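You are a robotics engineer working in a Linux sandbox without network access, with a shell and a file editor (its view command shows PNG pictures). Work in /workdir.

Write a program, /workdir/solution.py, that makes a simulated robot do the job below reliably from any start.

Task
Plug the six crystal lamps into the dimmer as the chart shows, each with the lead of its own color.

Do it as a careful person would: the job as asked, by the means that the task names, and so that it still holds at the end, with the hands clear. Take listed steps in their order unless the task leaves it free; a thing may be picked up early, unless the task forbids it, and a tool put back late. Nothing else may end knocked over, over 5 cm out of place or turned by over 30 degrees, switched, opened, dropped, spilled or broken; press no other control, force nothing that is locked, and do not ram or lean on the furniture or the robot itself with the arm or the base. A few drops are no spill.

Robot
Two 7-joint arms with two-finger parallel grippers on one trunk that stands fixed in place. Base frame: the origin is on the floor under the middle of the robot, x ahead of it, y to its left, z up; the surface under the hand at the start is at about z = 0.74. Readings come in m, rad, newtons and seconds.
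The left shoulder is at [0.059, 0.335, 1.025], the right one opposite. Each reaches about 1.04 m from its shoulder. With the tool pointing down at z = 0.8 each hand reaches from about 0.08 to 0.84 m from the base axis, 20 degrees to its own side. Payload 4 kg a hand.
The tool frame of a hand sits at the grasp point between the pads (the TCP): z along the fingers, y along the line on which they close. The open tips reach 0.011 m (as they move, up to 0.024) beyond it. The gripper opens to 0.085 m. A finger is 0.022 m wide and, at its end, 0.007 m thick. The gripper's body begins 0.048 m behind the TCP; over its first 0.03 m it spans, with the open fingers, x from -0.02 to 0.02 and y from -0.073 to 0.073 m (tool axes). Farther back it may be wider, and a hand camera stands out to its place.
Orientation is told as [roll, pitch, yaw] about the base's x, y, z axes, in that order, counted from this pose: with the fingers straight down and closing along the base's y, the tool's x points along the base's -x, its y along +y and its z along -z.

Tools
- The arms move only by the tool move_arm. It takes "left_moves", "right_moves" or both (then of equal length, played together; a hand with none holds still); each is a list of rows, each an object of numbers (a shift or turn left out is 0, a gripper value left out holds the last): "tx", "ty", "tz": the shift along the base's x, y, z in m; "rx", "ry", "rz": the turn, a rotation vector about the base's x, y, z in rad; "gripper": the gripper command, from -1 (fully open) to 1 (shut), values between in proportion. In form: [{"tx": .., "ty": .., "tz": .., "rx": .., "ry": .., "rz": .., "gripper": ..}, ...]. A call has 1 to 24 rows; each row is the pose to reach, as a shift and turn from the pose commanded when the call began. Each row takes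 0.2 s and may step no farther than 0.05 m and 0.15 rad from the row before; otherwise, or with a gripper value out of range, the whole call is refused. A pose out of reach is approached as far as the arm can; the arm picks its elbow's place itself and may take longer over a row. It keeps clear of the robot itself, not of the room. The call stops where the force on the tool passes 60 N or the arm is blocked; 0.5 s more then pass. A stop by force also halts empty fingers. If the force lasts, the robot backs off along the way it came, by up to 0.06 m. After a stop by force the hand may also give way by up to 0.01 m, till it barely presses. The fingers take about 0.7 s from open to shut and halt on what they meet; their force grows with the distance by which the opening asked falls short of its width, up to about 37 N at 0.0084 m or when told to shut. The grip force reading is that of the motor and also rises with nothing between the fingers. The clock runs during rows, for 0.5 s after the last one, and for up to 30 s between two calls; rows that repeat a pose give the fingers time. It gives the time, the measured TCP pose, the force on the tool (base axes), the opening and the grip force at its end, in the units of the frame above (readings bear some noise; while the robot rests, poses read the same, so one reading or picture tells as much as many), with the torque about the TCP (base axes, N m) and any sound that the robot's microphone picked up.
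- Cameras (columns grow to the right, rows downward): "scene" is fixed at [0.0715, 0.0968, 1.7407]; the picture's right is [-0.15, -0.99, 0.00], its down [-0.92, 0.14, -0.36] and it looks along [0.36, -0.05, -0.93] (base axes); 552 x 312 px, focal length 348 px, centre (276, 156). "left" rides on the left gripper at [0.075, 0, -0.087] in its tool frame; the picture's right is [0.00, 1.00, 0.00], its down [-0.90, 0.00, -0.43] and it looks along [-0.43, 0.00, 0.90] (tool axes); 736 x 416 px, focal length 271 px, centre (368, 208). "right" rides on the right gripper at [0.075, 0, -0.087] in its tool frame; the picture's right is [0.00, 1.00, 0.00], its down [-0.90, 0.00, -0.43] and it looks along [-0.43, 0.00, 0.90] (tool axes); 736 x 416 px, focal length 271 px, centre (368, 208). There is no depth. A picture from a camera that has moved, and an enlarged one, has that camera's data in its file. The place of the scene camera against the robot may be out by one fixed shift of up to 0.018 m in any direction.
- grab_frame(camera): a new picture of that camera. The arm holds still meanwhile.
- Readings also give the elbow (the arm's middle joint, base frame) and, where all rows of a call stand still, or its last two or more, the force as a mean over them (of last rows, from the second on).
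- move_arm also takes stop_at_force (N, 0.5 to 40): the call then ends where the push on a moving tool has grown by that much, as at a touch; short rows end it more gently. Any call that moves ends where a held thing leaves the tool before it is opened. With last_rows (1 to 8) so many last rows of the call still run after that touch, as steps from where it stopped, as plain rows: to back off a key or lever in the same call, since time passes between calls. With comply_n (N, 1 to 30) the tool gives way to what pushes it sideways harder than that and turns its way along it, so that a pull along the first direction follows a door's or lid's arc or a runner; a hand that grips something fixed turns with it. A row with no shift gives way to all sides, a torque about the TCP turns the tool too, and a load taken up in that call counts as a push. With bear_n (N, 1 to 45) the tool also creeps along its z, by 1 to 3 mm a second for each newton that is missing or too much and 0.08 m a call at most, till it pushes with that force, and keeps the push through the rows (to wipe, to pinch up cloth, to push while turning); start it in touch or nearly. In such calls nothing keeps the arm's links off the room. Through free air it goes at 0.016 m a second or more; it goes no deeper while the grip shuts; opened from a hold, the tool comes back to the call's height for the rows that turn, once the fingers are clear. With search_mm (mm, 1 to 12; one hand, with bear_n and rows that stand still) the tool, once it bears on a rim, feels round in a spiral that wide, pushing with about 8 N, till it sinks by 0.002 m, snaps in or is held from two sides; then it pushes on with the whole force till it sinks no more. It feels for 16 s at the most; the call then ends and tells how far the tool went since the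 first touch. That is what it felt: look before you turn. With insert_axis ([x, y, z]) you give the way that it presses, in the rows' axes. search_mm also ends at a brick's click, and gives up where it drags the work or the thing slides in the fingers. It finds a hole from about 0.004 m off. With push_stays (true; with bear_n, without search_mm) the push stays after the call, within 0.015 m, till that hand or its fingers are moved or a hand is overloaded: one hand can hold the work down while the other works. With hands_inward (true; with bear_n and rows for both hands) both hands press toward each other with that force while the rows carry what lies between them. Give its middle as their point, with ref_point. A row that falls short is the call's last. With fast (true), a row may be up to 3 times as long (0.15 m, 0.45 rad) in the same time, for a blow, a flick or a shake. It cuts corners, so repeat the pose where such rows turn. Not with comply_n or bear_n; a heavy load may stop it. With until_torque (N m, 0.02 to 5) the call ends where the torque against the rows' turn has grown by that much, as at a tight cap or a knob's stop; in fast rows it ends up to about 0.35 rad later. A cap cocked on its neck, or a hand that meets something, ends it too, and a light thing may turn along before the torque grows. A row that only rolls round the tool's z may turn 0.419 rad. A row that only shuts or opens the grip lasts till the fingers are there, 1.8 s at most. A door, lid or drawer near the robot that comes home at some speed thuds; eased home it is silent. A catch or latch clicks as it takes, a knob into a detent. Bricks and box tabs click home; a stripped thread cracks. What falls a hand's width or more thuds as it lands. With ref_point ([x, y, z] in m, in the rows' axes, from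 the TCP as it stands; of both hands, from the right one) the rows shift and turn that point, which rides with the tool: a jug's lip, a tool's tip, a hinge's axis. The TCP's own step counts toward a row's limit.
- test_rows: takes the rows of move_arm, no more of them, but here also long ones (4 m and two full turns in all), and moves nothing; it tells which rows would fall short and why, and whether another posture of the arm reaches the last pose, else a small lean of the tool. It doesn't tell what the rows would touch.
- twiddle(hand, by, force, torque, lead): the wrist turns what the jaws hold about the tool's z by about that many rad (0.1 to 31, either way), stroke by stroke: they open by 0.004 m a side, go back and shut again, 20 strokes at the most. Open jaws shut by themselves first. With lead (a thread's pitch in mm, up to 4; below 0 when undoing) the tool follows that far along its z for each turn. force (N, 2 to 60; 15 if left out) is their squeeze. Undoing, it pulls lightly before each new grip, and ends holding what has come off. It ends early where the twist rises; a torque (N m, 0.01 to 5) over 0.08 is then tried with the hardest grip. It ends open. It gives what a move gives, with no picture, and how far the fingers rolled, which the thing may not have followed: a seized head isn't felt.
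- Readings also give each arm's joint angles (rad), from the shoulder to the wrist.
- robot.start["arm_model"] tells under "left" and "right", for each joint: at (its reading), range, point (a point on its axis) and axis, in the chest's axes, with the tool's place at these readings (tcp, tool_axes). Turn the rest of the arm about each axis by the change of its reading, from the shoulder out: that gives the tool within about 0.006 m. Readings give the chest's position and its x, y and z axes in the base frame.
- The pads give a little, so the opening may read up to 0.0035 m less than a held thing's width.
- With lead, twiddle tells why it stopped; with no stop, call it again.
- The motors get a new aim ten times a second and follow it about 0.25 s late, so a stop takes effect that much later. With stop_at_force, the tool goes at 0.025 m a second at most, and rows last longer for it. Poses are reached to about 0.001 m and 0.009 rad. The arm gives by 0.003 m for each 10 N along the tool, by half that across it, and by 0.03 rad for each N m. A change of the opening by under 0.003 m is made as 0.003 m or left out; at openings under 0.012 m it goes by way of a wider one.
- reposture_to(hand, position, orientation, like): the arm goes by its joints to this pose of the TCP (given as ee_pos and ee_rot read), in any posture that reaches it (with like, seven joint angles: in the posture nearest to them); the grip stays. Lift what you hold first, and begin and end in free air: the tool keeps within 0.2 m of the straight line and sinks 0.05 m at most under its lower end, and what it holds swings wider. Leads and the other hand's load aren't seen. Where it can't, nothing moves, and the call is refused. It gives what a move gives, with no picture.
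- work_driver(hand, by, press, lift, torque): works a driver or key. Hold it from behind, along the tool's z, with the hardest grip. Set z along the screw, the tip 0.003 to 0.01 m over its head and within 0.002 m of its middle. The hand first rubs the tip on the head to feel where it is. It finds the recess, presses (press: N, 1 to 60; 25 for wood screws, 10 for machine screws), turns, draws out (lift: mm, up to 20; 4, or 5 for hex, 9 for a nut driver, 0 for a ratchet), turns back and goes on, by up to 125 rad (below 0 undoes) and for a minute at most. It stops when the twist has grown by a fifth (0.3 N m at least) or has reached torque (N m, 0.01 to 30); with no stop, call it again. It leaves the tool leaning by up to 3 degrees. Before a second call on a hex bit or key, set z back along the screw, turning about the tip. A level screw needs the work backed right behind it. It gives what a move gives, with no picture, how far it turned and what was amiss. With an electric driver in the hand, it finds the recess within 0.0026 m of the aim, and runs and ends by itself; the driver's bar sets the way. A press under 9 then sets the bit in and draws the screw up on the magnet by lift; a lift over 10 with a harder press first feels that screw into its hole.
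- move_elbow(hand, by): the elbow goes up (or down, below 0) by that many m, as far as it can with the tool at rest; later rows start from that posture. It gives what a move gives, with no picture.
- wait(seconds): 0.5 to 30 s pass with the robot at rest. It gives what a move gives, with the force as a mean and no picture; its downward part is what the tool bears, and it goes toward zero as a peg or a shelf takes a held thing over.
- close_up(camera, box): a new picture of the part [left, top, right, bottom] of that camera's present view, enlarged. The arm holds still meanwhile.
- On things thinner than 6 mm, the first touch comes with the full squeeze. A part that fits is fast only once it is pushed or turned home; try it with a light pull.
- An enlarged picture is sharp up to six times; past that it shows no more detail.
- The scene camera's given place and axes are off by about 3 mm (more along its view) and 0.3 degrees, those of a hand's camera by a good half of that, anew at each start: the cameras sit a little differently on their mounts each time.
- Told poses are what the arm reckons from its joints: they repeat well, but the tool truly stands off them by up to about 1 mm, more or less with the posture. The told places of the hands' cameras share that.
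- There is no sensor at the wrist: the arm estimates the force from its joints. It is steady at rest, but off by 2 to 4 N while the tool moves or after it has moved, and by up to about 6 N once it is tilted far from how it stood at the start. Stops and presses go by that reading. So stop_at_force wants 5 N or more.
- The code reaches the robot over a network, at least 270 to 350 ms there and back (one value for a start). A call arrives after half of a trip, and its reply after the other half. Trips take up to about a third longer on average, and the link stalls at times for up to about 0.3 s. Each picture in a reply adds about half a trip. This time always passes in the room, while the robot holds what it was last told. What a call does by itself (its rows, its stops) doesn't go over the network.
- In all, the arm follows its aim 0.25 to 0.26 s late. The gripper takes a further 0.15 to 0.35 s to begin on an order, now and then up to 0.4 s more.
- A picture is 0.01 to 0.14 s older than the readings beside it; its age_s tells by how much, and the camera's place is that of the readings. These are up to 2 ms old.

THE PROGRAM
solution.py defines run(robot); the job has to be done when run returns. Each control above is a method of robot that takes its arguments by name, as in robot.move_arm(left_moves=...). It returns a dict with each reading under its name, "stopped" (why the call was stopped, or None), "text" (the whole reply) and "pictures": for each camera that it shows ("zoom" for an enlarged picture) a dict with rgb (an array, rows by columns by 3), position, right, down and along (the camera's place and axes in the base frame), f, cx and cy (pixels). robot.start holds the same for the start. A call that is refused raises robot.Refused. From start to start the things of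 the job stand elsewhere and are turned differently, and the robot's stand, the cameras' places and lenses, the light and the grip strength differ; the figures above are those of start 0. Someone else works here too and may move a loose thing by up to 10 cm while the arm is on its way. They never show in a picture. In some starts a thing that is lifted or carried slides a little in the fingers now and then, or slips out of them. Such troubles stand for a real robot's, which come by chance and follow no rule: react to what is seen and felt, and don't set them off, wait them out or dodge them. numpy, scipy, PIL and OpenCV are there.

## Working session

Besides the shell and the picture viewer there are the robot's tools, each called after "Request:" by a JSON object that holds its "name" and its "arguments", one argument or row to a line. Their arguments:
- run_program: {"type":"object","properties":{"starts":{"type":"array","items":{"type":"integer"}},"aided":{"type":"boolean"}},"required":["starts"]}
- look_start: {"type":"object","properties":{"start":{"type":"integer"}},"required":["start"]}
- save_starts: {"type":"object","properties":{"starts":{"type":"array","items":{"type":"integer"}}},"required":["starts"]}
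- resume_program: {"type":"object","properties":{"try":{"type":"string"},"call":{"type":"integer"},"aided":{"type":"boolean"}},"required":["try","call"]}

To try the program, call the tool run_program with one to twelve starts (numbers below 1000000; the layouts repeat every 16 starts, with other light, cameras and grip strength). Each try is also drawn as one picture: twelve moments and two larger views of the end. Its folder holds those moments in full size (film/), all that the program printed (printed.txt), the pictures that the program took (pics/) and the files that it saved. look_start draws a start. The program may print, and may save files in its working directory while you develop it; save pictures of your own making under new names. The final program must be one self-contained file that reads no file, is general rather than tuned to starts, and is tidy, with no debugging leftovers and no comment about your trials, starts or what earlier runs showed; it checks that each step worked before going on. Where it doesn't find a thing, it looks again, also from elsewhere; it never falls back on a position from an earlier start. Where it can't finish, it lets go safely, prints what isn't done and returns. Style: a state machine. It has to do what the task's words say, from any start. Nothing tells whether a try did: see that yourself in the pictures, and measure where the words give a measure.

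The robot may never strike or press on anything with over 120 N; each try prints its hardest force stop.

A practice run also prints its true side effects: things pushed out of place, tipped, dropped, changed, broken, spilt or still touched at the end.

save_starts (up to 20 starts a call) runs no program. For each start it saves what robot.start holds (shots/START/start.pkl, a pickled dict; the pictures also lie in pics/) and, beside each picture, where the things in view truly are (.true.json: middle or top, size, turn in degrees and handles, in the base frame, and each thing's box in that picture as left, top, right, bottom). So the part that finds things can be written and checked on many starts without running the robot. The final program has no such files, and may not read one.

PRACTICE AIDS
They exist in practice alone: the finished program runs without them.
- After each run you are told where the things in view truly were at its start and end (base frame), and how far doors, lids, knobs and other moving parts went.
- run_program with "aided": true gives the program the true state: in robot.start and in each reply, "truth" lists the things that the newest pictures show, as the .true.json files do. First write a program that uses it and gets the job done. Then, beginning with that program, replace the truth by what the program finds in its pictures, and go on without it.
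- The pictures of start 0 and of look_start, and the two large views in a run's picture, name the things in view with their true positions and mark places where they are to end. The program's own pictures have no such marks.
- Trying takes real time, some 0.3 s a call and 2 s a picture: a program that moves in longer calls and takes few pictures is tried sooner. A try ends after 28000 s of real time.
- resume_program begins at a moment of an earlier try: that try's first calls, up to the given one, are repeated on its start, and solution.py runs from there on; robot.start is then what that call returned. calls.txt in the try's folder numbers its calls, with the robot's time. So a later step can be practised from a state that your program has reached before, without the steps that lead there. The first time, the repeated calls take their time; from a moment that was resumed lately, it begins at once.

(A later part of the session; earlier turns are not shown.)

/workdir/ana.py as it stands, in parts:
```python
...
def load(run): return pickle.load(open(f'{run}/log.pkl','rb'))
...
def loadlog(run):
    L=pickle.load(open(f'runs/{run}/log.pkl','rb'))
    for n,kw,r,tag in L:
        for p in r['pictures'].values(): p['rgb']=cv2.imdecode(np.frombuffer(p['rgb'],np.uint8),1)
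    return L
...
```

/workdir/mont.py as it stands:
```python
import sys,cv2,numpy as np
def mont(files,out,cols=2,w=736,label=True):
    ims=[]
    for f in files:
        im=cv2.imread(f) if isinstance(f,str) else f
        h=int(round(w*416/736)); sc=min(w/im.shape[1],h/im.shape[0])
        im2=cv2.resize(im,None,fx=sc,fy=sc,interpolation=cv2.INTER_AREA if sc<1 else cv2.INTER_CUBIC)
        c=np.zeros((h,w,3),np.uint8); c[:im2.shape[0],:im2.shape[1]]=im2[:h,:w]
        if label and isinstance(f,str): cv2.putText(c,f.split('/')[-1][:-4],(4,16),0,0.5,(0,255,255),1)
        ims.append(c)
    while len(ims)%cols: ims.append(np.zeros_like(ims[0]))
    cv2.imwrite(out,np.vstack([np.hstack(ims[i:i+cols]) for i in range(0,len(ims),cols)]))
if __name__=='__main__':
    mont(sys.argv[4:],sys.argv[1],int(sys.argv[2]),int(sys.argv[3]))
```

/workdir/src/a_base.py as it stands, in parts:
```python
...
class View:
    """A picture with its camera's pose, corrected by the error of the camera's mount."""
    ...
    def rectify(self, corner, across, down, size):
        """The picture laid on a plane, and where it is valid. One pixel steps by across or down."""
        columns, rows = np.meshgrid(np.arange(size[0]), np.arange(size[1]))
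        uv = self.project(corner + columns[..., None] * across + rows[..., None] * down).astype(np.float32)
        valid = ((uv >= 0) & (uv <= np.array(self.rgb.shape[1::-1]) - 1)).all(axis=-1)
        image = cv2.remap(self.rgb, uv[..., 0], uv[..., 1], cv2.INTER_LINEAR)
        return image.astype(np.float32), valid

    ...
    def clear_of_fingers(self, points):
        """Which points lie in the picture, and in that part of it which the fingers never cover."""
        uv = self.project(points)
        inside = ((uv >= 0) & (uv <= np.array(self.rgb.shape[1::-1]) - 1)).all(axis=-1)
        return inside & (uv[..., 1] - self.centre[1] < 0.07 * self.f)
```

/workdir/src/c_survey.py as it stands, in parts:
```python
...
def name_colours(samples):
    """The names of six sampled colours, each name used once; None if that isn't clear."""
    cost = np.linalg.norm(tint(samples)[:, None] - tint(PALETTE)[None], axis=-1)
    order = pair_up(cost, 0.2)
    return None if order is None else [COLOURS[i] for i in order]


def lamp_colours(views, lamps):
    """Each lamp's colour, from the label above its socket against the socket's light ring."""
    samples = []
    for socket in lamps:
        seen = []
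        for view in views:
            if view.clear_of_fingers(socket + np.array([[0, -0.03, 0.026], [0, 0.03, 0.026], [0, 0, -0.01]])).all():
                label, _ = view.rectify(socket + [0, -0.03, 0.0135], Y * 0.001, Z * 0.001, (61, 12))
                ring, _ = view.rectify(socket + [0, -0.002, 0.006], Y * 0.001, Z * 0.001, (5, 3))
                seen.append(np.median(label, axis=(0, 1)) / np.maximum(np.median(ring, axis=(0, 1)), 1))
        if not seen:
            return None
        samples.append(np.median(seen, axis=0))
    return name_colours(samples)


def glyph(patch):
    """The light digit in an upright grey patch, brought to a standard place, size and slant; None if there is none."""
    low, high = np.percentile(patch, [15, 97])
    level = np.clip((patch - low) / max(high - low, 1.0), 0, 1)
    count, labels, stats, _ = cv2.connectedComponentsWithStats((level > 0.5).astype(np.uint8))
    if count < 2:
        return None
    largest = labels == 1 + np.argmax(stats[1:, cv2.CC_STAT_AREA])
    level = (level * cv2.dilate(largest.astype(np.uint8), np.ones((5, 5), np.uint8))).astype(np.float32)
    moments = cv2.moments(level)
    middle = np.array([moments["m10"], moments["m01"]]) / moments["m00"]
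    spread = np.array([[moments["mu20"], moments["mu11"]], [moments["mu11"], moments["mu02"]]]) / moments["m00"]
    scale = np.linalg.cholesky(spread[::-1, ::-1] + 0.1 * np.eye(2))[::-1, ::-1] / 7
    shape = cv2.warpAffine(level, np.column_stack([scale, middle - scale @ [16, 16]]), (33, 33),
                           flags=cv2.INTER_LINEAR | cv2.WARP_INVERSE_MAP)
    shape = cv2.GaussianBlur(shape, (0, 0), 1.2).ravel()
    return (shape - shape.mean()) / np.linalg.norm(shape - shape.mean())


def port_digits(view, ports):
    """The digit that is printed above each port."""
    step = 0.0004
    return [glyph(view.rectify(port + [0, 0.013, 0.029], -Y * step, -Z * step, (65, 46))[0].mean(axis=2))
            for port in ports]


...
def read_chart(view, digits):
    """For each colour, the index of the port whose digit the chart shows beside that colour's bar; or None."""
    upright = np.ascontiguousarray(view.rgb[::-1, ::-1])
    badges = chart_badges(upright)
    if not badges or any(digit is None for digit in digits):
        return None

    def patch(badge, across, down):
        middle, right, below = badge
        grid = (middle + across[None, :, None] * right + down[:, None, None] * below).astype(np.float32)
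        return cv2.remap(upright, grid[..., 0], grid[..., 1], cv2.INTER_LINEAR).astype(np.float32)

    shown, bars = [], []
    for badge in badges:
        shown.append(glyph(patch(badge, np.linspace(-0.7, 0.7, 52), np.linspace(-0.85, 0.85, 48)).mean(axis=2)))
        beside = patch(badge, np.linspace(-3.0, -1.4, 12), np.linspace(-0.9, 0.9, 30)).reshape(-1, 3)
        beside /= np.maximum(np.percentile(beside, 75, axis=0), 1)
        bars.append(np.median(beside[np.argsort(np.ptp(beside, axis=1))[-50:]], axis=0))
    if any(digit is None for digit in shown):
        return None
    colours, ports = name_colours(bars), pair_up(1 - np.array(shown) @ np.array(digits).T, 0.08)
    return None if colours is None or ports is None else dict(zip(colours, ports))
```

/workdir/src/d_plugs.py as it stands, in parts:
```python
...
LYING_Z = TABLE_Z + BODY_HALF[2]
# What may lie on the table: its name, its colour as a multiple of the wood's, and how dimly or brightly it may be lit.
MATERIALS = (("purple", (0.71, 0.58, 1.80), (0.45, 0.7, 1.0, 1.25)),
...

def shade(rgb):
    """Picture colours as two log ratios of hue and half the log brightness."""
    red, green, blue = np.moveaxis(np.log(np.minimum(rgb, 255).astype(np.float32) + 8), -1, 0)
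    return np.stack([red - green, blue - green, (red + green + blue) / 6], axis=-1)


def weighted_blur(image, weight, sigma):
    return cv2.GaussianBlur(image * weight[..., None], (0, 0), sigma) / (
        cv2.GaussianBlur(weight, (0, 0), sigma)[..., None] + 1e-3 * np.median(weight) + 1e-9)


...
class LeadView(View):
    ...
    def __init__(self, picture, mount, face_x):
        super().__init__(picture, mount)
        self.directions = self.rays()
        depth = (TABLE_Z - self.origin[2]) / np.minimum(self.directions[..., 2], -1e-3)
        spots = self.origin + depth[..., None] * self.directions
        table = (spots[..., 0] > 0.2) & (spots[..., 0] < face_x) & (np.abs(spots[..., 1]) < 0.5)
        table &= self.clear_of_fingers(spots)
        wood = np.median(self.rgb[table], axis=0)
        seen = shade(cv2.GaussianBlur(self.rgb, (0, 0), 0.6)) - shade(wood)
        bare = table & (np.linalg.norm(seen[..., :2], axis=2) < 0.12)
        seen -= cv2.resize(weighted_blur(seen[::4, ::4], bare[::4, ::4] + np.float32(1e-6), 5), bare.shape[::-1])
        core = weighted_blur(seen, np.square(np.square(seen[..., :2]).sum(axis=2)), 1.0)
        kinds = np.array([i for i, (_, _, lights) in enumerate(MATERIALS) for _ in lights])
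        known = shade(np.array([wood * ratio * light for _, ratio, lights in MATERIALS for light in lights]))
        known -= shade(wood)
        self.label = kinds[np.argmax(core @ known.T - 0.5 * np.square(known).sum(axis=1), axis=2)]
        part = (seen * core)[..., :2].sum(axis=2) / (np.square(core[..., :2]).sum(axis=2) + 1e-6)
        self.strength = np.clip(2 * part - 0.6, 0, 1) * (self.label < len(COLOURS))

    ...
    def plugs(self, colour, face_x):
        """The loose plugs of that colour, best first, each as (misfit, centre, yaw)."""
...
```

View /workdir/v/a.png

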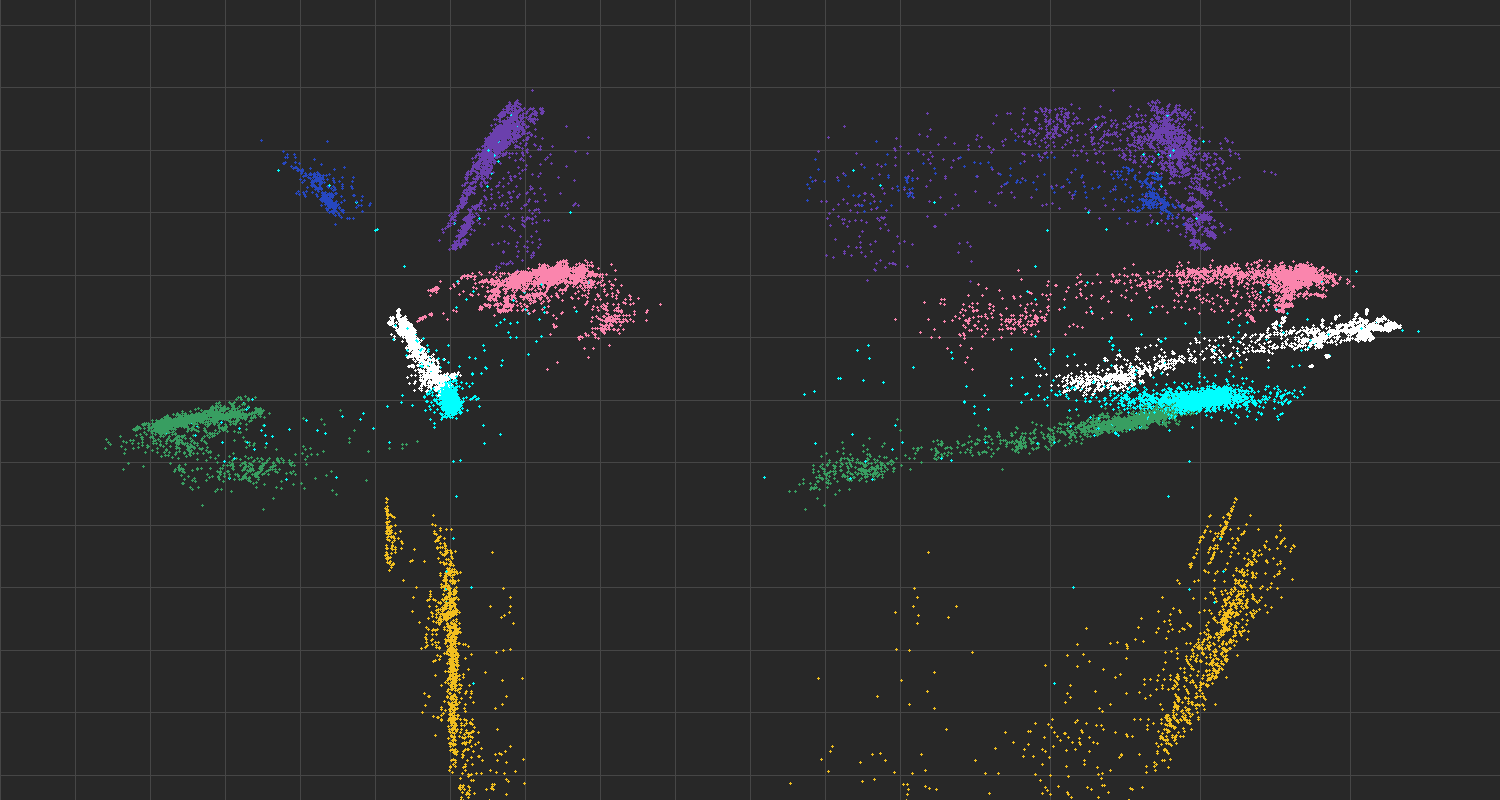

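```bash
cd /workdir && python3 - <<'EOF'
s=open('src/d_plugs.py').read()
a=s.index("# What may lie on the table"); b=s.index("def shade(")
s=s[:a]+'''# How things look against the wood of the table (see shade): lit, in glare, in shadow, and blurred with the wood.
SHADES = {
    "purple": ((0.2, 1.1, -0.08), (0.08, 0.8, -0.02), (0.02, 0.6, 0.0), (0.2, 0.75, -0.5), (0.08, 0.45, -0.12)),
    "yellow": ((0.0, -1.1, 0.0), (-0.1, -0.5, 0.05), (0.05, -1.3, -0.3), (0.0, -0.4, -0.05)),
    "green": ((-0.9, -0.08, -0.1), (-0.7, -0.28, -0.55), (-0.4, -0.04, -0.05)),
    "pink": ((0.35, 0.5, 0.15), (0.12, 0.45, 0.15), (-0.03, 0.4, 0.12), (0.3, 0.45, -0.05), (0.52, 0.32, -0.33),
             (0.15, 0.25, 0.07)),
    "blue": ((-0.38, 0.75, -0.08), (-0.5, 0.9, -0.3), (-0.45, 0.75, -0.55), (-0.25, 0.45, -0.15)),
    "white": ((-0.16, 0.3, 0.3), (-0.17, 0.27, 0.12), (-0.1, 0.2, 0.14)),
    "metal": ((-0.15, 0.28, -0.12), (-0.15, 0.28, -0.35), (-0.15, 0.3, -0.7), (-0.1, 0.2, -1.1)),
    "wood": ((0.0, 0.0, 0.12), (0.0, 0.0, -0.03), (0.0, 0.0, -0.2), (0.03, -0.05, -0.45), (0.1, -0.1, -0.8)),
}


'''+s[b:]
a=s.index("        kinds = np.array("); b=s.index("        self.label = kinds")
s=s[:a]+'''        kinds = np.array([i for i, shades in enumerate(SHADES.values()) for _ in shades])
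        known = np.concatenate(list(SHADES.values())).astype(np.float32)
'''+s[b:]
s=s.replace('''        wood = np.median(self.rgb[table], axis=0)
        seen = shade(cv2.GaussianBlur(self.rgb, (0, 0), 0.6)) - shade(wood)
''','''        seen = shade(cv2.GaussianBlur(self.rgb, (0, 0), 0.6))
        seen -= np.median(seen[table], axis=0)
''').replace("np.log(np.minimum(rgb, 255).astype(np.float32) + 8)","np.log(rgb.astype(np.float32) + 8)")
s=s.replace("cv2.resize(weighted_blur(seen[::4, ::4], bare[::4, ::4] + np.float32(1e-6), 5), bare.shape[::-1])","cv2.resize(weighted_blur(seen[::4, ::4], bare[::4, ::4].astype(np.float32), 5), bare.shape[::-1])")
s=s.replace("np.square(np.square(seen[..., :2]).sum(axis=2)), 1.0)","1e5 * np.square(np.square(seen[..., :2]).sum(axis=2)), 1.0)")
s=s.replace('''    return cv2.GaussianBlur(image * weight[..., None], (0, 0), sigma) / (
        cv2.GaussianBlur(weight, (0, 0), sigma)[..., None] + 1e-3 * np.median(weight) + 1e-9)
''','''    total = cv2.GaussianBlur(weight, (0, 0), sigma)[..., None]
    return cv2.GaussianBlur(image * weight[..., None], (0, 0), sigma) / (total + 0.01)
''')
open('src/d_plugs.py','w').write(s)
EOF
python3 t_plugs.py
```

```text
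16 ('left', 'over') purple extra [232.3 158.5 746.5] 0.26 [330.6  -1.2]
16 ('left', 'over') purple extra [226.9  87.3 746.5] 0.29 [265.2  -6.8]
16 ('left', 'over') blue extra [239.  534.  746.5] 0.27 [672.8   5.4]
16 ('left', 'over') blue extra [238.  519.  746.5] 0.28 [659.3   4.4]
16 ('left', 'over') white [ 1.4 -3.2 -5.6 25.6] [ 84.2 133.1]
16 ('right', 'over') purple extra [228.3  86.6 746.5] 0.25 [630.5  -3.6]
16 ('right', 'over') purple extra [226.5 157.8 746.5] 0.27 [695.5  -5.4]
16 ('right', 'near') white extra [ 391.5 -227.7  746.5] 0.23 [-30.6 210.1]
16 ('right', 'near') white [ 2.4 -4.6 -8.7 32.3] [67.5 81.7]
2 ('left', 'over') blue extra [233.  470.3 746.5] 0.2 [609.3   1.9]
2 ('left', 'over') blue extra [240.4 511.5 746.5] 0.25 [644.9   9.4]
2 ('right', 'over') green extra [ 329.7 -623.4  746.5] 0.12 [ 7.8 95.8]
2 ('right', 'over') white extra [ 453.5 -643.7  746.5] 0.26 [ 17.3 200. ]
2 ('right', 'near') white [-0.8 -0.5 -1.9 16.1] [192.  116.8]
3 ('left', 'over') white [ 0.8 -3.8 -6.9 21.2] [115.5 174.1]
3 ('left', 'over') white [ 0.  -3.5 -6.3 23.8] [ 67.3 156.2]
3 ('right', 'over') white [-0.  -0.5  0.5 16.2] [396.2 153. ]
3 ('right', 'over') white extra [ 457.9 -585.   746.5] 0.3 [ 68.5 199.7]
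20 ('left', 'over') yellow extra [237.5 300.8 746.5] 0.27 [458.9   4.3]
20 ('left', 'over') pink [-4.3 -2.  -1.6 20.2] [276.3 205.4]
20 ('left', 'over') blue extra [227.5 509.4 746.5] 0.29 [650.2  -5.6]
20 ('left', 'over') white extra [466.7  86.6 746.5] 0.1 [277.7 207.7]
20 ('left', 'over') white [-1.1 -0.8 -5.1 22.9] [ 90.7 211.2]
20 ('right', 'near') white [-1.8 -0.1 -0.5 16.1] [ 66.4 110.6]
20 ('right', 'near') white [-1.5 -0.9 -1.4 15.1] [259.6 197. ]
6 ('left', 'over') blue extra [240.7 524.5 746.5] 0.25 [662.4   6.2]
6 ('left', 'over') white [ 0.1 -4.  -4.4 25.7] [ 93.6 139.9]
6 ('right', 'over') green extra [ 331.1 -624.5  746.5] 0.11 [ 6.9 92.7]
6 ('right', 'over') white [ 0.2 -0.2 -0.5 17.2] [376.5 117.5]
6 ('right', 'over') white extra [ 454.7 -643.3  746.5] 0.24 [ 17.9 197. ]
6 ('right', 'near') white extra [ 358.2 -217.1  746.5] 0.23 [-21.7 189.5]
6 ('right', 'near') white [  0.8  -9.8 -15.7  35.9] [ 94.4 170.1]
7 ('left', 'over') purple extra [233.6 167.9 746.5] 0.21 [338.3   0.1]
7 ('left', 'over') purple extra [227.4 101.8 746.5] 0.26 [277.4  -6.2]
7 ('left', 'over') yellow extra [229.4 278.3 746.5] 0.29 [439.8  -4.2]
7 ('left', 'over') white [ 0.2 -4.8 -7.9 26.4] [ 66.5 155.1]
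7 ('right', 'over') purple extra [225.6 167.1 746.5] 0.28 [702.9  -6.1]
7 ('right', 'over') purple extra [227.9 104.1 746.5] 0.29 [644.9  -3.7]
7 ('right', 'near') white [ 0.3 -1.9 -3.3 23.5] [196.1 118.2]
7 ('right', 'near') white [-0.3 -2.5 -3.8 29.4] [ 94.4 150.1]
0.16146421432495117 1.5385725498199463
over 107 [-0.5 -0.8 -0.1  8.4] [ 2.5  3.1  3.6 21.1]
near 153 [-0.4 -0.8 -0.1  7.8] [ 2.2  2.3  1.6 14.8]
```

View /workdir/v/a.png

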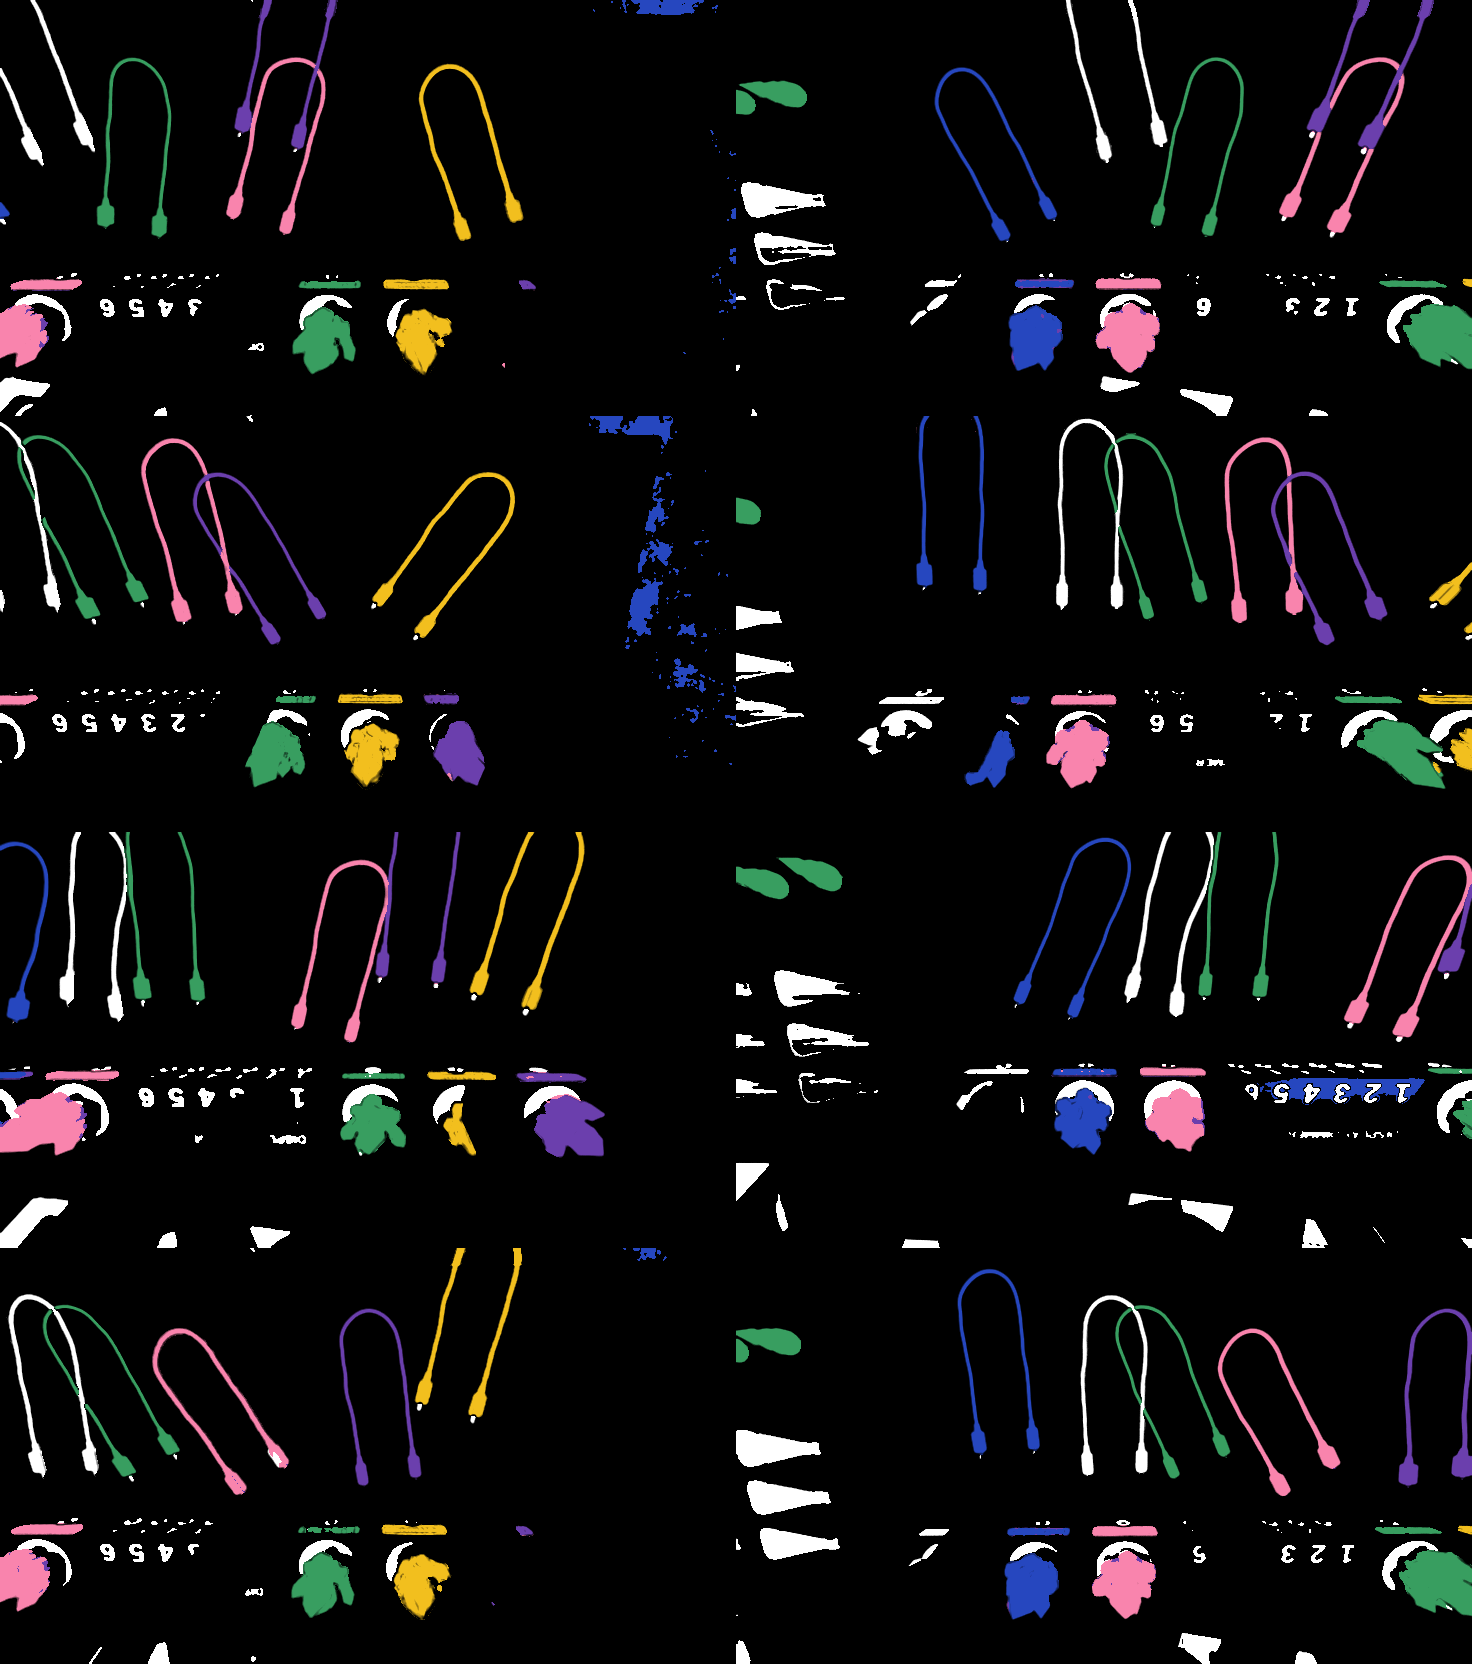

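```bash
cd /workdir
python3 - <<'EOF'
import pickle,numpy as np
np.set_printoptions(precision=2,suppress=True,linewidth=200)
for s in list(range(0,20)):
    d=pickle.load(open(f'shots/{s}/start.pkl','rb'))
    print(s,*[np.array(d[h+k]) for h in('left','right') for k in('_ee_pos','_joint angles')],np.array(d['chest position']))
print([j['range'] for j in d['arm_model']['left']['joints']] if 'joints' in d['arm_model']['left'] else d['arm_model']['left'])
print(d.keys())
EOF
cat runs/010_start1/printed.txt | cut -c1-150 | head -50; tail -32 solution.py
```

```text
0 [0.51 0.2  1.05] [-0.17  0.47 -0.73  1.36  0.31  1.42  2.59] [ 0.4  -0.23  1.1 ] [-0.74  0.48 -1.57  1.56  0.48  1.58  2.31] [-0.   -0.    1.02]
1 [0.45 0.07 1.1 ] [ 0.37  0.4  -0.34  1.19  0.13  1.56  2.46] [ 0.47 -0.28  1.02] [-0.67  0.58 -1.3   1.59  0.56  1.41  2.46] [-0.    0.    1.02]
2 [0.44 0.12 1.07] [ 0.17  0.36 -0.5   1.39  0.17  1.44  2.48] [ 0.41 -0.2   1.11] [-0.48  0.3  -1.11  1.49  0.26  1.52  2.52] [ 0.   -0.    1.02]
3 [0.5  0.34 1.04] [-0.7   0.57 -1.16  1.44  0.52  1.47  2.69] [ 0.43 -0.16  1.1 ] [-0.17  0.33 -0.84  1.4   0.24  1.52  2.48] [-0.   -0.    1.02]
4 [0.41 0.2  1.1 ] [-0.15  0.2  -0.62  1.51  0.12  1.47  2.67] [ 0.44 -0.14  1.1 ] [ 0.08  0.32 -0.55  1.36  0.16  1.51  2.52] [ 0.   -0.    1.02]
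5 [0.51 0.18 1.03] [-0.14  0.51 -0.76  1.36  0.35  1.4   2.54] [ 0.43 -0.15  1.07] [-0.12  0.34 -0.78  1.49  0.23  1.42  2.47] [-0.   -0.    1.02]
6 [0.51 0.18 1.03] [-0.14  0.53 -0.77  1.36  0.36  1.4   2.52] [ 0.5  -0.22  1.06] [-0.34  0.52 -0.99  1.37  0.43  1.48  2.52] [-0.    0.    1.02]
7 [0.5  0.22 1.01] [-0.44  0.67 -1.23  1.48  0.63  1.44  2.33] [ 0.42 -0.18  1.06] [-0.21  0.3  -0.81  1.55  0.22  1.39  2.52] [ 0.   -0.    1.02]
8 [0.51 0.2  1.05] [-0.07  0.43 -0.55  1.35  0.22  1.42  2.67] [ 0.51 -0.2   1.05] [-0.23  0.52 -0.87  1.34  0.39  1.46  2.52] [-0.   -0.    1.02]
9 [0.42 0.19 1.07] [-0.18  0.24 -0.7   1.56  0.16  1.4   2.61] [ 0.51 -0.18  1.01] [-0.16  0.56 -0.81  1.41  0.41  1.34  2.48] [-0.    0.    1.02]
10 [0.41 0.2  1.1 ] [-0.04  0.18 -0.48  1.5   0.09  1.48  2.7 ] [ 0.42 -0.18  1.07] [-0.33  0.34 -0.99  1.54  0.28  1.41  2.46] [0.   0.   1.02]
11 [0.44 0.13 1.11] [ 0.07  0.33 -0.6   1.33  0.18  1.54  2.49] [ 0.43 -0.17  1.1 ] [-0.2   0.29 -0.82  1.45  0.21  1.49  2.53] [0.   0.   1.02]
12 [0.48 0.25 1.08] [-0.45  0.43 -0.97  1.41  0.35  1.48  2.63] [ 0.44 -0.14  1.09] [ 0.05  0.32 -0.59  1.4   0.18  1.48  2.51] [0.   0.   1.02]
13 [0.51 0.18 1.01] [-0.11  0.54 -0.72  1.41  0.36  1.33  2.52] [ 0.4  -0.23  1.1 ] [-0.73  0.31 -1.34  1.55  0.3   1.52  2.52] [-0.    0.    1.02]
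14 [0.42 0.18 1.09] [-0.02  0.23 -0.52  1.49  0.11  1.46  2.64] [ 0.4  -0.22  1.09] [-0.64  0.34 -1.3   1.57  0.33  1.48  2.47] [-0.    0.    1.02]
15 [0.42 0.18 1.1 ] [-0.01  0.23 -0.52  1.46  0.12  1.48  2.63] [ 0.41 -0.21  1.08] [-0.6   0.36 -1.28  1.57  0.35  1.47  2.44] [ 0.   -0.    1.02]
16 [0.44 0.14 1.07] [-0.04  0.36 -0.74  1.44  0.24  1.44  2.44] [ 0.41 -0.21  1.11] [-0.6   0.35 -1.29  1.5   0.34  1.54  2.45] [0.   0.   1.02]
17 [0.44 0.12 1.05] [ 0.11  0.37 -0.56  1.44  0.19  1.39  2.46] [ 0.48 -0.25  1.07] [-0.52  0.5  -1.13  1.42  0.44  1.5   2.54] [ 0.   -0.    1.03]
18 [0.44 0.12 1.08] [ 0.13  0.35 -0.54  1.38  0.18  1.46  2.48] [ 0.44 -0.31  1.08] [-0.86  0.56 -1.52  1.51  0.56  1.59  2.5 ] [ 0.   -0.    1.02]
19 [0.46 0.28 1.04] [-0.65  0.48 -1.17  1.55  0.44  1.41  2.59] [ 0.45 -0.1   1.05] [ 0.18  0.4  -0.54  1.4   0.21  1.4   2.43] [-0.   -0.    1.02]
{'at': [-0.64822, 0.47613, -1.16937, 1.5516, 0.43982, 1.40848, 2.58728], 'range': [[-3.05433, 3.05433], [-2.19911, 2.19911], [-3.05433, 3.05433], [0.03491, 2.53073], [-3.05433, 3.05433], [-2.04204, 2.04204], [-3.05433, 3.05433]], 'point': [[0.06, 0.33, -0.1284], [0.0568, 0.3343, 0.0], [0.1298, 0.3976, 0.187], [0.204, 0.4507, 0.3767], [0.3763, 0.3374, 0.3456], [0.4651, 0.2823, 0.3285], [0.4648, 0.2819, 0.161]], 'axis': [[0.0, 0.0, -1.0], [-0.6038, 0.7971, 0.0], [0.3653, 0.2767, 0.8888], [0.4163, 0.8055, -0.4218], [0.8395, -0.5186, -0.1619], [0.5253, 0.8509, -0.0019], [-0.0012, -0.0015, -1.0]], 'slides': [False, False, False, False, False, False, False], 'tcp': [0.4647, 0.2817, 0.019], 'tool_axes': [[-1.0, -0.0013, 0.0012], [-0.0013, 1.0, -0.0015], [-0.0012, -0.0015, -1.0]]}
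dict_keys(['stopped', 'text', 'time', 'left_ee_pos', 'left_ee_rot', 'left_ft_force', 'left_moment', 'left_finger_gap', 'left_finger_force', 'left_joint angles', 'left_elbow', 'right_ee_pos', 'right_ee_rot', 'right_ft_force', 'right_moment', 'right_finger_gap', 'right_finger_force', 'right_joint angles', 'right_elbow', 'chest position', 'chest axes', 'pictures', 'arm_model'])
r [ 0.5  -0.38  1.  ] [0. 0.] [-0.83  0.67 -1.27  1.54  0.65  1.41  2.66] [ 0.23 -0.53  1.36] 2.1 
rep [0.4502, 0.2503, 0.9999] [-0.002, -0.002, -0.005] [ 0.94  0.36  1.    1.74  2.82 -1.23  0.15] [0.16 0.21 1.42] 13.2 []
l [0.45 0.2  0.98] [0.25 0.  ] [ 0.81  0.59  0.9   1.5   2.71 -1.53  0.13] [0.23 0.16 1.37] 14.4 
l [0.45 0.31 0.82] [-0.2 -0.4] [ 0.32  0.48  0.44  2.21  2.36 -0.42  1.17] [0.25 0.27 1.4 ] 16.6 
l [0.45 0.31 0.79] [-0.2 -0.4] [ 0.21  0.55  0.31  2.23  2.23 -0.31  1.3 ] [0.28 0.29 1.38] 17.6 
l [0.42 0.2  0.84] [-0.2  0. ] [ 1.17  0.58  1.06  2.23  2.22 -0.58  0.54] [0.16 0.12 1.37] 19.3 
l [0.46 0.2  0.8 ] [-0.2 -0. ] [ 0.99  0.7   0.9   2.14  2.08 -0.56  0.66] [0.22 0.1  1.34] 20.6 
l [0.45 0.2  0.98] [0.25 0.  ] [ 0.9   0.65  1.08  1.51  2.62 -1.58  0.23] [0.23 0.13 1.36] 22.5 
l [0.37 0.33 0.82] [-0.1  0.5] [ 0.83  0.57  1.09  2.37  2.2  -0.59  0.48] [0.22 0.16 1.38] 24.4 
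l [0.37 0.33 0.79] [-0.1  0.5] [ 0.72  0.63  0.93  2.4   2.02 -0.51  0.63] [0.25 0.17 1.36] 25.5 
l [ 0.42 -0.1   0.84] [-0.2 -0. ] [ 1.52  0.93  1.05  1.55  2.35 -0.98 -0.33] [ 0.08 -0.01  1.27] 29.1 
l [ 0.46 -0.1   0.8 ] [-0.2 -0. ] [ 1.41  1.02  0.99  1.48  2.3  -0.94 -0.28] [ 0.13 -0.03  1.24] 31.1 
l [0.45 0.2  0.98] [ 0.25 -0.  ] [ 0.88  0.63  1.04  1.51  2.64 -1.56  0.21] [0.23 0.14 1.36] 33.6 
l [0.41 0.4  0.82] [-0.2 -0.6] [-0.16  0.44  0.23  2.26  2.47 -0.42  1.58] [0.24 0.36 1.4 ] 36.0 
l [0.41 0.4  0.79] [-0.2 -0.6] [-0.24  0.52  0.12  2.28  2.36 -0.31  1.69] [0.26 0.39 1.39] 37.0 
l [0.45 0.3  0.82] [-0.2  0. ] [ 0.64  0.53  0.74  2.22  2.25 -0.45  0.8 ] [0.24 0.21 1.38] 38.9 
l [0.44 0.   1.22] [-0.6  0. ] [ 1.94  0.6   1.8   1.3   2.71 -1.35 -0.32] [-0.02  0.1   1.37] 42.2 
l [0.42 0.06 0.95] [-0.6  0. ] [ 1.97  0.63  1.48  2.14  2.53 -0.47 -0.2 ] [-0.03  0.09  1.36] 44.6 
l [0.4  0.07 0.84] [-0.4  0.5] [ 1.64  0.78  1.09  2.02  2.61 -0.61 -0.82] [0.05 0.03 1.32] 47.2 
l [0.42 0.13 0.85] [-0.3 -0.5] [ 0.74  0.39  0.29  2.22  2.72 -0.27  0.41] [0.18 0.23 1.41] 49.6 
l [0.5  0.33 1.  ] [-0.  0.] [ 0.46  0.39  0.66  1.6   2.89 -1.24  0.25] [0.21 0.26 1.41] 51.6 
rep [0.4498, 0.3301, 0.85] [-0.004, -0.199, -0.002] [ 0.7   0.51  0.96  2.2   2.27 -0.6   0.89] [0.23 0.2  1.39] 54.5 []
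rep [0.4506, 0.3302, 0.8505] [-0.002, -0.197, 0.0] [ 0.83  0.62  1.19  2.2   2.11 -0.75  1.04] [0.24 0.15 1.36] 56.1 []
            q['pictures']={c:{k:(v if k!='rgb' else cv2.imencode('.png',v)[1].tobytes()) for k,v in p.items()} for c,p in r.get('pictures',{}).items()}
            s.truth=r.get('truth',s.truth); s.log.append((name,kw,q,s.tag)); return r
        return call
    def save(s): _pk.dump(s.log,open('log.pkl','wb'))
class Arms:
    def __init__(s,robot):
        s.r=robot; s.last=robot.start; s.cmd={}
        for h in HANDS: s.sync(h)
    def sync(s,h):
        r,p,y=s.last[h+'_ee_rot']; s.cmd[h]=(np.array(s.last[h+'_ee_pos']),orientation(p,y,r))
    def go(s,h,p,R,g=None):
        p=np.array(p,float); p0,Ra=s.cmd[h]; rv=Rotation.from_matrix(R@Ra.T).as_rotvec(); d=p-p0
        n=max(1,int(np.ceil(max(np.linalg.norm(d)/0.045,np.linalg.norm(rv)/0.14))))
        rows=[dict(zip(('tx','ty','tz','rx','ry','rz'),map(float,np.r_[d,rv]*i/n))) for i in range(1,n+1)]
        if g is not None: rows[0]['gripper']=g
        s.last=r=s.r.move_arm(**{h+'_moves':rows}); s.cmd[h]=(p,R)
        ex=[l for l in r['text'].split('\n') if not (l.startswith(('left_','right_','time','chest')) or 'joints allow' in l)]
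        ex=[e for e in ex if 'so far' not in e]; print(h[0],np.round(p,2),np.round(r[h+'_ee_rot'][1:],2),np.round(r[h+'_joint angles'],2),np.round(r[h+'_elbow'],2),r['time'],ex or '')
        if ex: s.sync(h)
def run(robot):
    robot=_Log(robot); A=Arms(robot); h='left'
    A.go('right',[0.5,-0.38,1.0],orientation())
    def rep(p,pitch,yaw,like):
        try: A.last=r=robot.reposture_to(hand=h,position=p,orientation=[0,pitch,yaw],like=like)
        except robot.Refused as e: print('refused',e); return
        A.cmd[h]=(np.array(p),orientation(pitch,yaw))
        print('rep',r[h+'_ee_pos'],r[h+'_ee_rot'],np.round(r[h+'_joint angles'],2),np.round(r[h+'_elbow'],2),r['time'],[l for l in r['text'].split('\n') if not l.startswith(('left_','right_','time','chest'))])
    rep([0.45,0.25,1.0],0,0,[0.7,0.6,0.6,1.8,2.2,-0.8,0.9])
    for p,pitch,yaw in [([0.45,0.2,0.98],0.25,0),([0.45,0.31,0.82],-0.2,-0.4),([0.45,0.31,0.79],-0.2,-0.4),([0.42,0.2,0.84],-0.2,0),([0.46,0.2,0.80],-0.2,0),([0.45,0.2,0.98],0.25,0),([0.37,0.33,0.82],-0.1,0.5),([0.37,0.33,0.79],-0.1,0.5),([0.42,-0.1,0.84],-0.2,0),([0.46,-0.1,0.80],-0.2,0),([0.45,0.2,0.98],0.25,0),([0.41,0.40,0.82],-0.2,-0.6),([0.41,0.40,0.79],-0.2,-0.6),([0.45,0.3,0.82],-0.2,0),([0.44,0,1.22],-0.6,0),([0.42,0.06,0.95],-0.6,0),([0.4,0.07,0.84],-0.4,0.5),([0.42,0.13,0.85],-0.3,-0.5),([0.5,0.33,1.0],0,0)]:
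        A.go(h,p,orientation(pitch,yaw))
    rep([0.45,0.33,0.85],-0.2,0,[0.7,0.6,0.8,2.1,2.0,-0.5,1.1])
    rep([0.45,0.33,0.85],-0.2,0,[1.0,0.8,1.1,2.1,2.0,-0.7,1.1])
```

```bash
cd /workdir && python3 - <<'EOF'
s=open('src/c_survey.py').read()
a=s.index("def lamp_colours"); b=s.index("def glyph")
s=s[:a]+'''def deepest_colour(patch, white):
    """The colour of the most colourful fifth of a patch, as parts of white."""
    pixels = patch.reshape(-1, 3) / np.maximum(white, 1)
    return np.median(pixels[np.argsort(np.ptp(pixels, axis=1))[-len(pixels) // 5:]], axis=0)


def lamp_colours(views, lamps):
    """Each lamp's colour, from the label above its socket against the socket's light ring."""
    samples = []
    for socket in lamps:
        seen = []
        for view in views:
            if view.clear_of_fingers(socket + np.array([[0, -0.02, 0.028], [0, 0.02, 0.028], [0, 0, -0.01]])).all():
                label, _ = view.rectify(socket + [0, -0.02, 0.016], Y * 0.0005, Z * 0.0005, (81, 21))
                ring, _ = view.rectify(socket + [0, -0.002, 0.006], Y * 0.001, Z * 0.001, (5, 3))
                seen.append(deepest_colour(label, np.median(ring, axis=(0, 1))))
        if not seen:
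            return None
        samples.append(np.median(seen, axis=0))
    return name_colours(samples)


'''+s[b:]
s=s.replace("port + [0, 0.013, 0.029], -Y * step, -Z * step, (65, 46))","port + [0, 0.013, 0.033], -Y * step, -Z * step, (65, 54))")
s=s.replace('''        beside /= np.maximum(np.percentile(beside, 75, axis=0), 1)
        bars.append(np.median(beside[np.argsort(np.ptp(beside, axis=1))[-50:]], axis=0))
''','''        bars.append(deepest_colour(beside, np.percentile(beside, 75, axis=0)))
''')
open('src/c_survey.py','w').write(s)
EOF
cat > t.py <<'EOF'
import glob,time,pickle,os
exec(''.join(open(f).read() for f in sorted(glob.glob('src/[abcd]_*.py'))))
from ana import loadlog
rows=[]
for s in (16,2,20,6):
    L=[(tag,list(r['pictures'].values())[0]) for n,kw,r,tag in loadlog(f'009_start{s}') if tag]
    so,mo=pickle.load(open(f'runs/009_start{s}/cal.pkl','rb'))
    for t,p in L:
        if t==('right','first'):
            v=View(p,mo['right']); im=v.rectify(np.array([so[:,0].mean(),so[:,1].mean()+0.2,0.82]),-Y*0.0004,-Z*0.0004,(1500,200))[0].astype(np.uint8)
            for h in (0.016,0.026,0.033,0.0114): im[int((0.05-h)/0.0004),::6]=(255,0,0)
            rows.append(im[:,:,::-1])
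cv2.imwrite('v/a.png',np.vstack(rows))
EOF
python3 t.py; python3 t_survey.py | cut -c1-200
```

```text
16 [0.5459 0.3544 0.7704] [ 0.5476 -0.375   0.7704] [ 0.5467 -0.0098  0.7704] [-0.8  0.3 -0.1 -2.5  0.7 -0.3] [-2.2  0.5 -0.7 -1.2 -0.3 -3.1] 1.6
   margin 0.61 worst 0.51['purple', 'yellow', 'green', 'pink', 'blue', 'white']
chartfull {}
   margin 0.94 worst 0.33   margin 0.06 worst 0.08chart {}
1 FAIL
2 [0.547  0.3036 0.7695] [ 0.5466 -0.4255  0.7695] [ 0.5468 -0.0608  0.7695] [-0.9  0.9 -2.3  2.2  3.9  0.7] [-0.4 -0.1  0.8  0.8  0.8  1. ] 1.3
   margin 0.92 worst 0.39['purple', 'yellow', 'green', 'pink', 'blue', 'white']
chartfull {}
chart {}
3 [0.4976 0.404  0.7697] [ 0.4974 -0.3259  0.7697] [0.4975 0.0391 0.7697] [-1.  -0.2 -1.5  1.7  0.4 -0.8] [-3.7  3.4 -2.6  0.   0.6  2.3] 1.5
None
chartfull {}
   margin 0.94 worst 0.34   margin 0.10 worst 0.05chart {'white': 6, 'blue': 3, 'pink': 2, 'green': 5, 'yellow': 4, 'purple': 1}
20 [0.546 0.354 0.768] [ 0.5467 -0.3755  0.768 ] [ 0.5463 -0.0103  0.768 ] [ 0.7  1.6 -0.1 -0.   0.6 -2.1] [ 0.9 -0.4  1.5 -0.9 -3.1 -0.3] 1.5
   margin 0.54 worst 0.53['purple', 'yellow', 'green', 'pink', 'blue', 'white']
chartfull {}
   margin 0.94 worst 0.29   margin 0.09 worst 0.06chart {'white': 6, 'blue': 3, 'pink': 2, 'green': 5, 'yellow': 4, 'purple': 1}
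5 FAIL
6 [0.547  0.3048 0.7699] [ 0.5471 -0.4255  0.7699] [ 0.5471 -0.0605  0.7699] [-1.6  0.2 -1.3 -0.3 -1.   2.4] [-0.5 -0.4  0.5 -1.8 -1.8  0.6] 1.3
   margin 0.69 worst 0.42['purple', 'yellow', 'green', 'pink', 'blue', 'white']
   margin 0.68 worst 0.72   margin 0.10 worst 0.06chartfull {'white': 6, 'blue': 3, 'pink': 2, 'green': 5, 'yellow': 4, 'purple': 1}
   margin 0.89 worst 0.39   margin 0.11 worst 0.08chart {'white': 6, 'blue': 3, 'pink': 2, 'green': 5, 'yellow': 4, 'purple': 1}
7 [0.5458 0.3537 0.7692] [ 0.5468 -0.3757  0.7692] [ 0.5463 -0.0104  0.7692] [-0.3 -0.1  3.3  0.5  1.4  1.7] [-0.1  0.1  0.1  2.5  0.  -2.7] 1.3
   margin 0.64 worst 0.48['purple', 'yellow', 'green', 'pink', 'blue', 'white']
chartfull {}
chart {}
[[0.5207 0.4049 0.7633]
 [1.0031 0.8441 0.1876]
 [0.4012 0.6757 0.4905]
 [1.0499 0.5993 0.7629]
 [0.3245 0.4374 0.8111]
 [1.0498 1.057  1.0763]] [[0.4636 0.334  0.7432]
 [0.9951 0.8514 0.2189]
 [0.2772 0.6394 0.4314]
 [0.998  0.592  0.7563]
 [0.2092 0.36   0.8051]
 [1.016  1.039  1.0566]]
```

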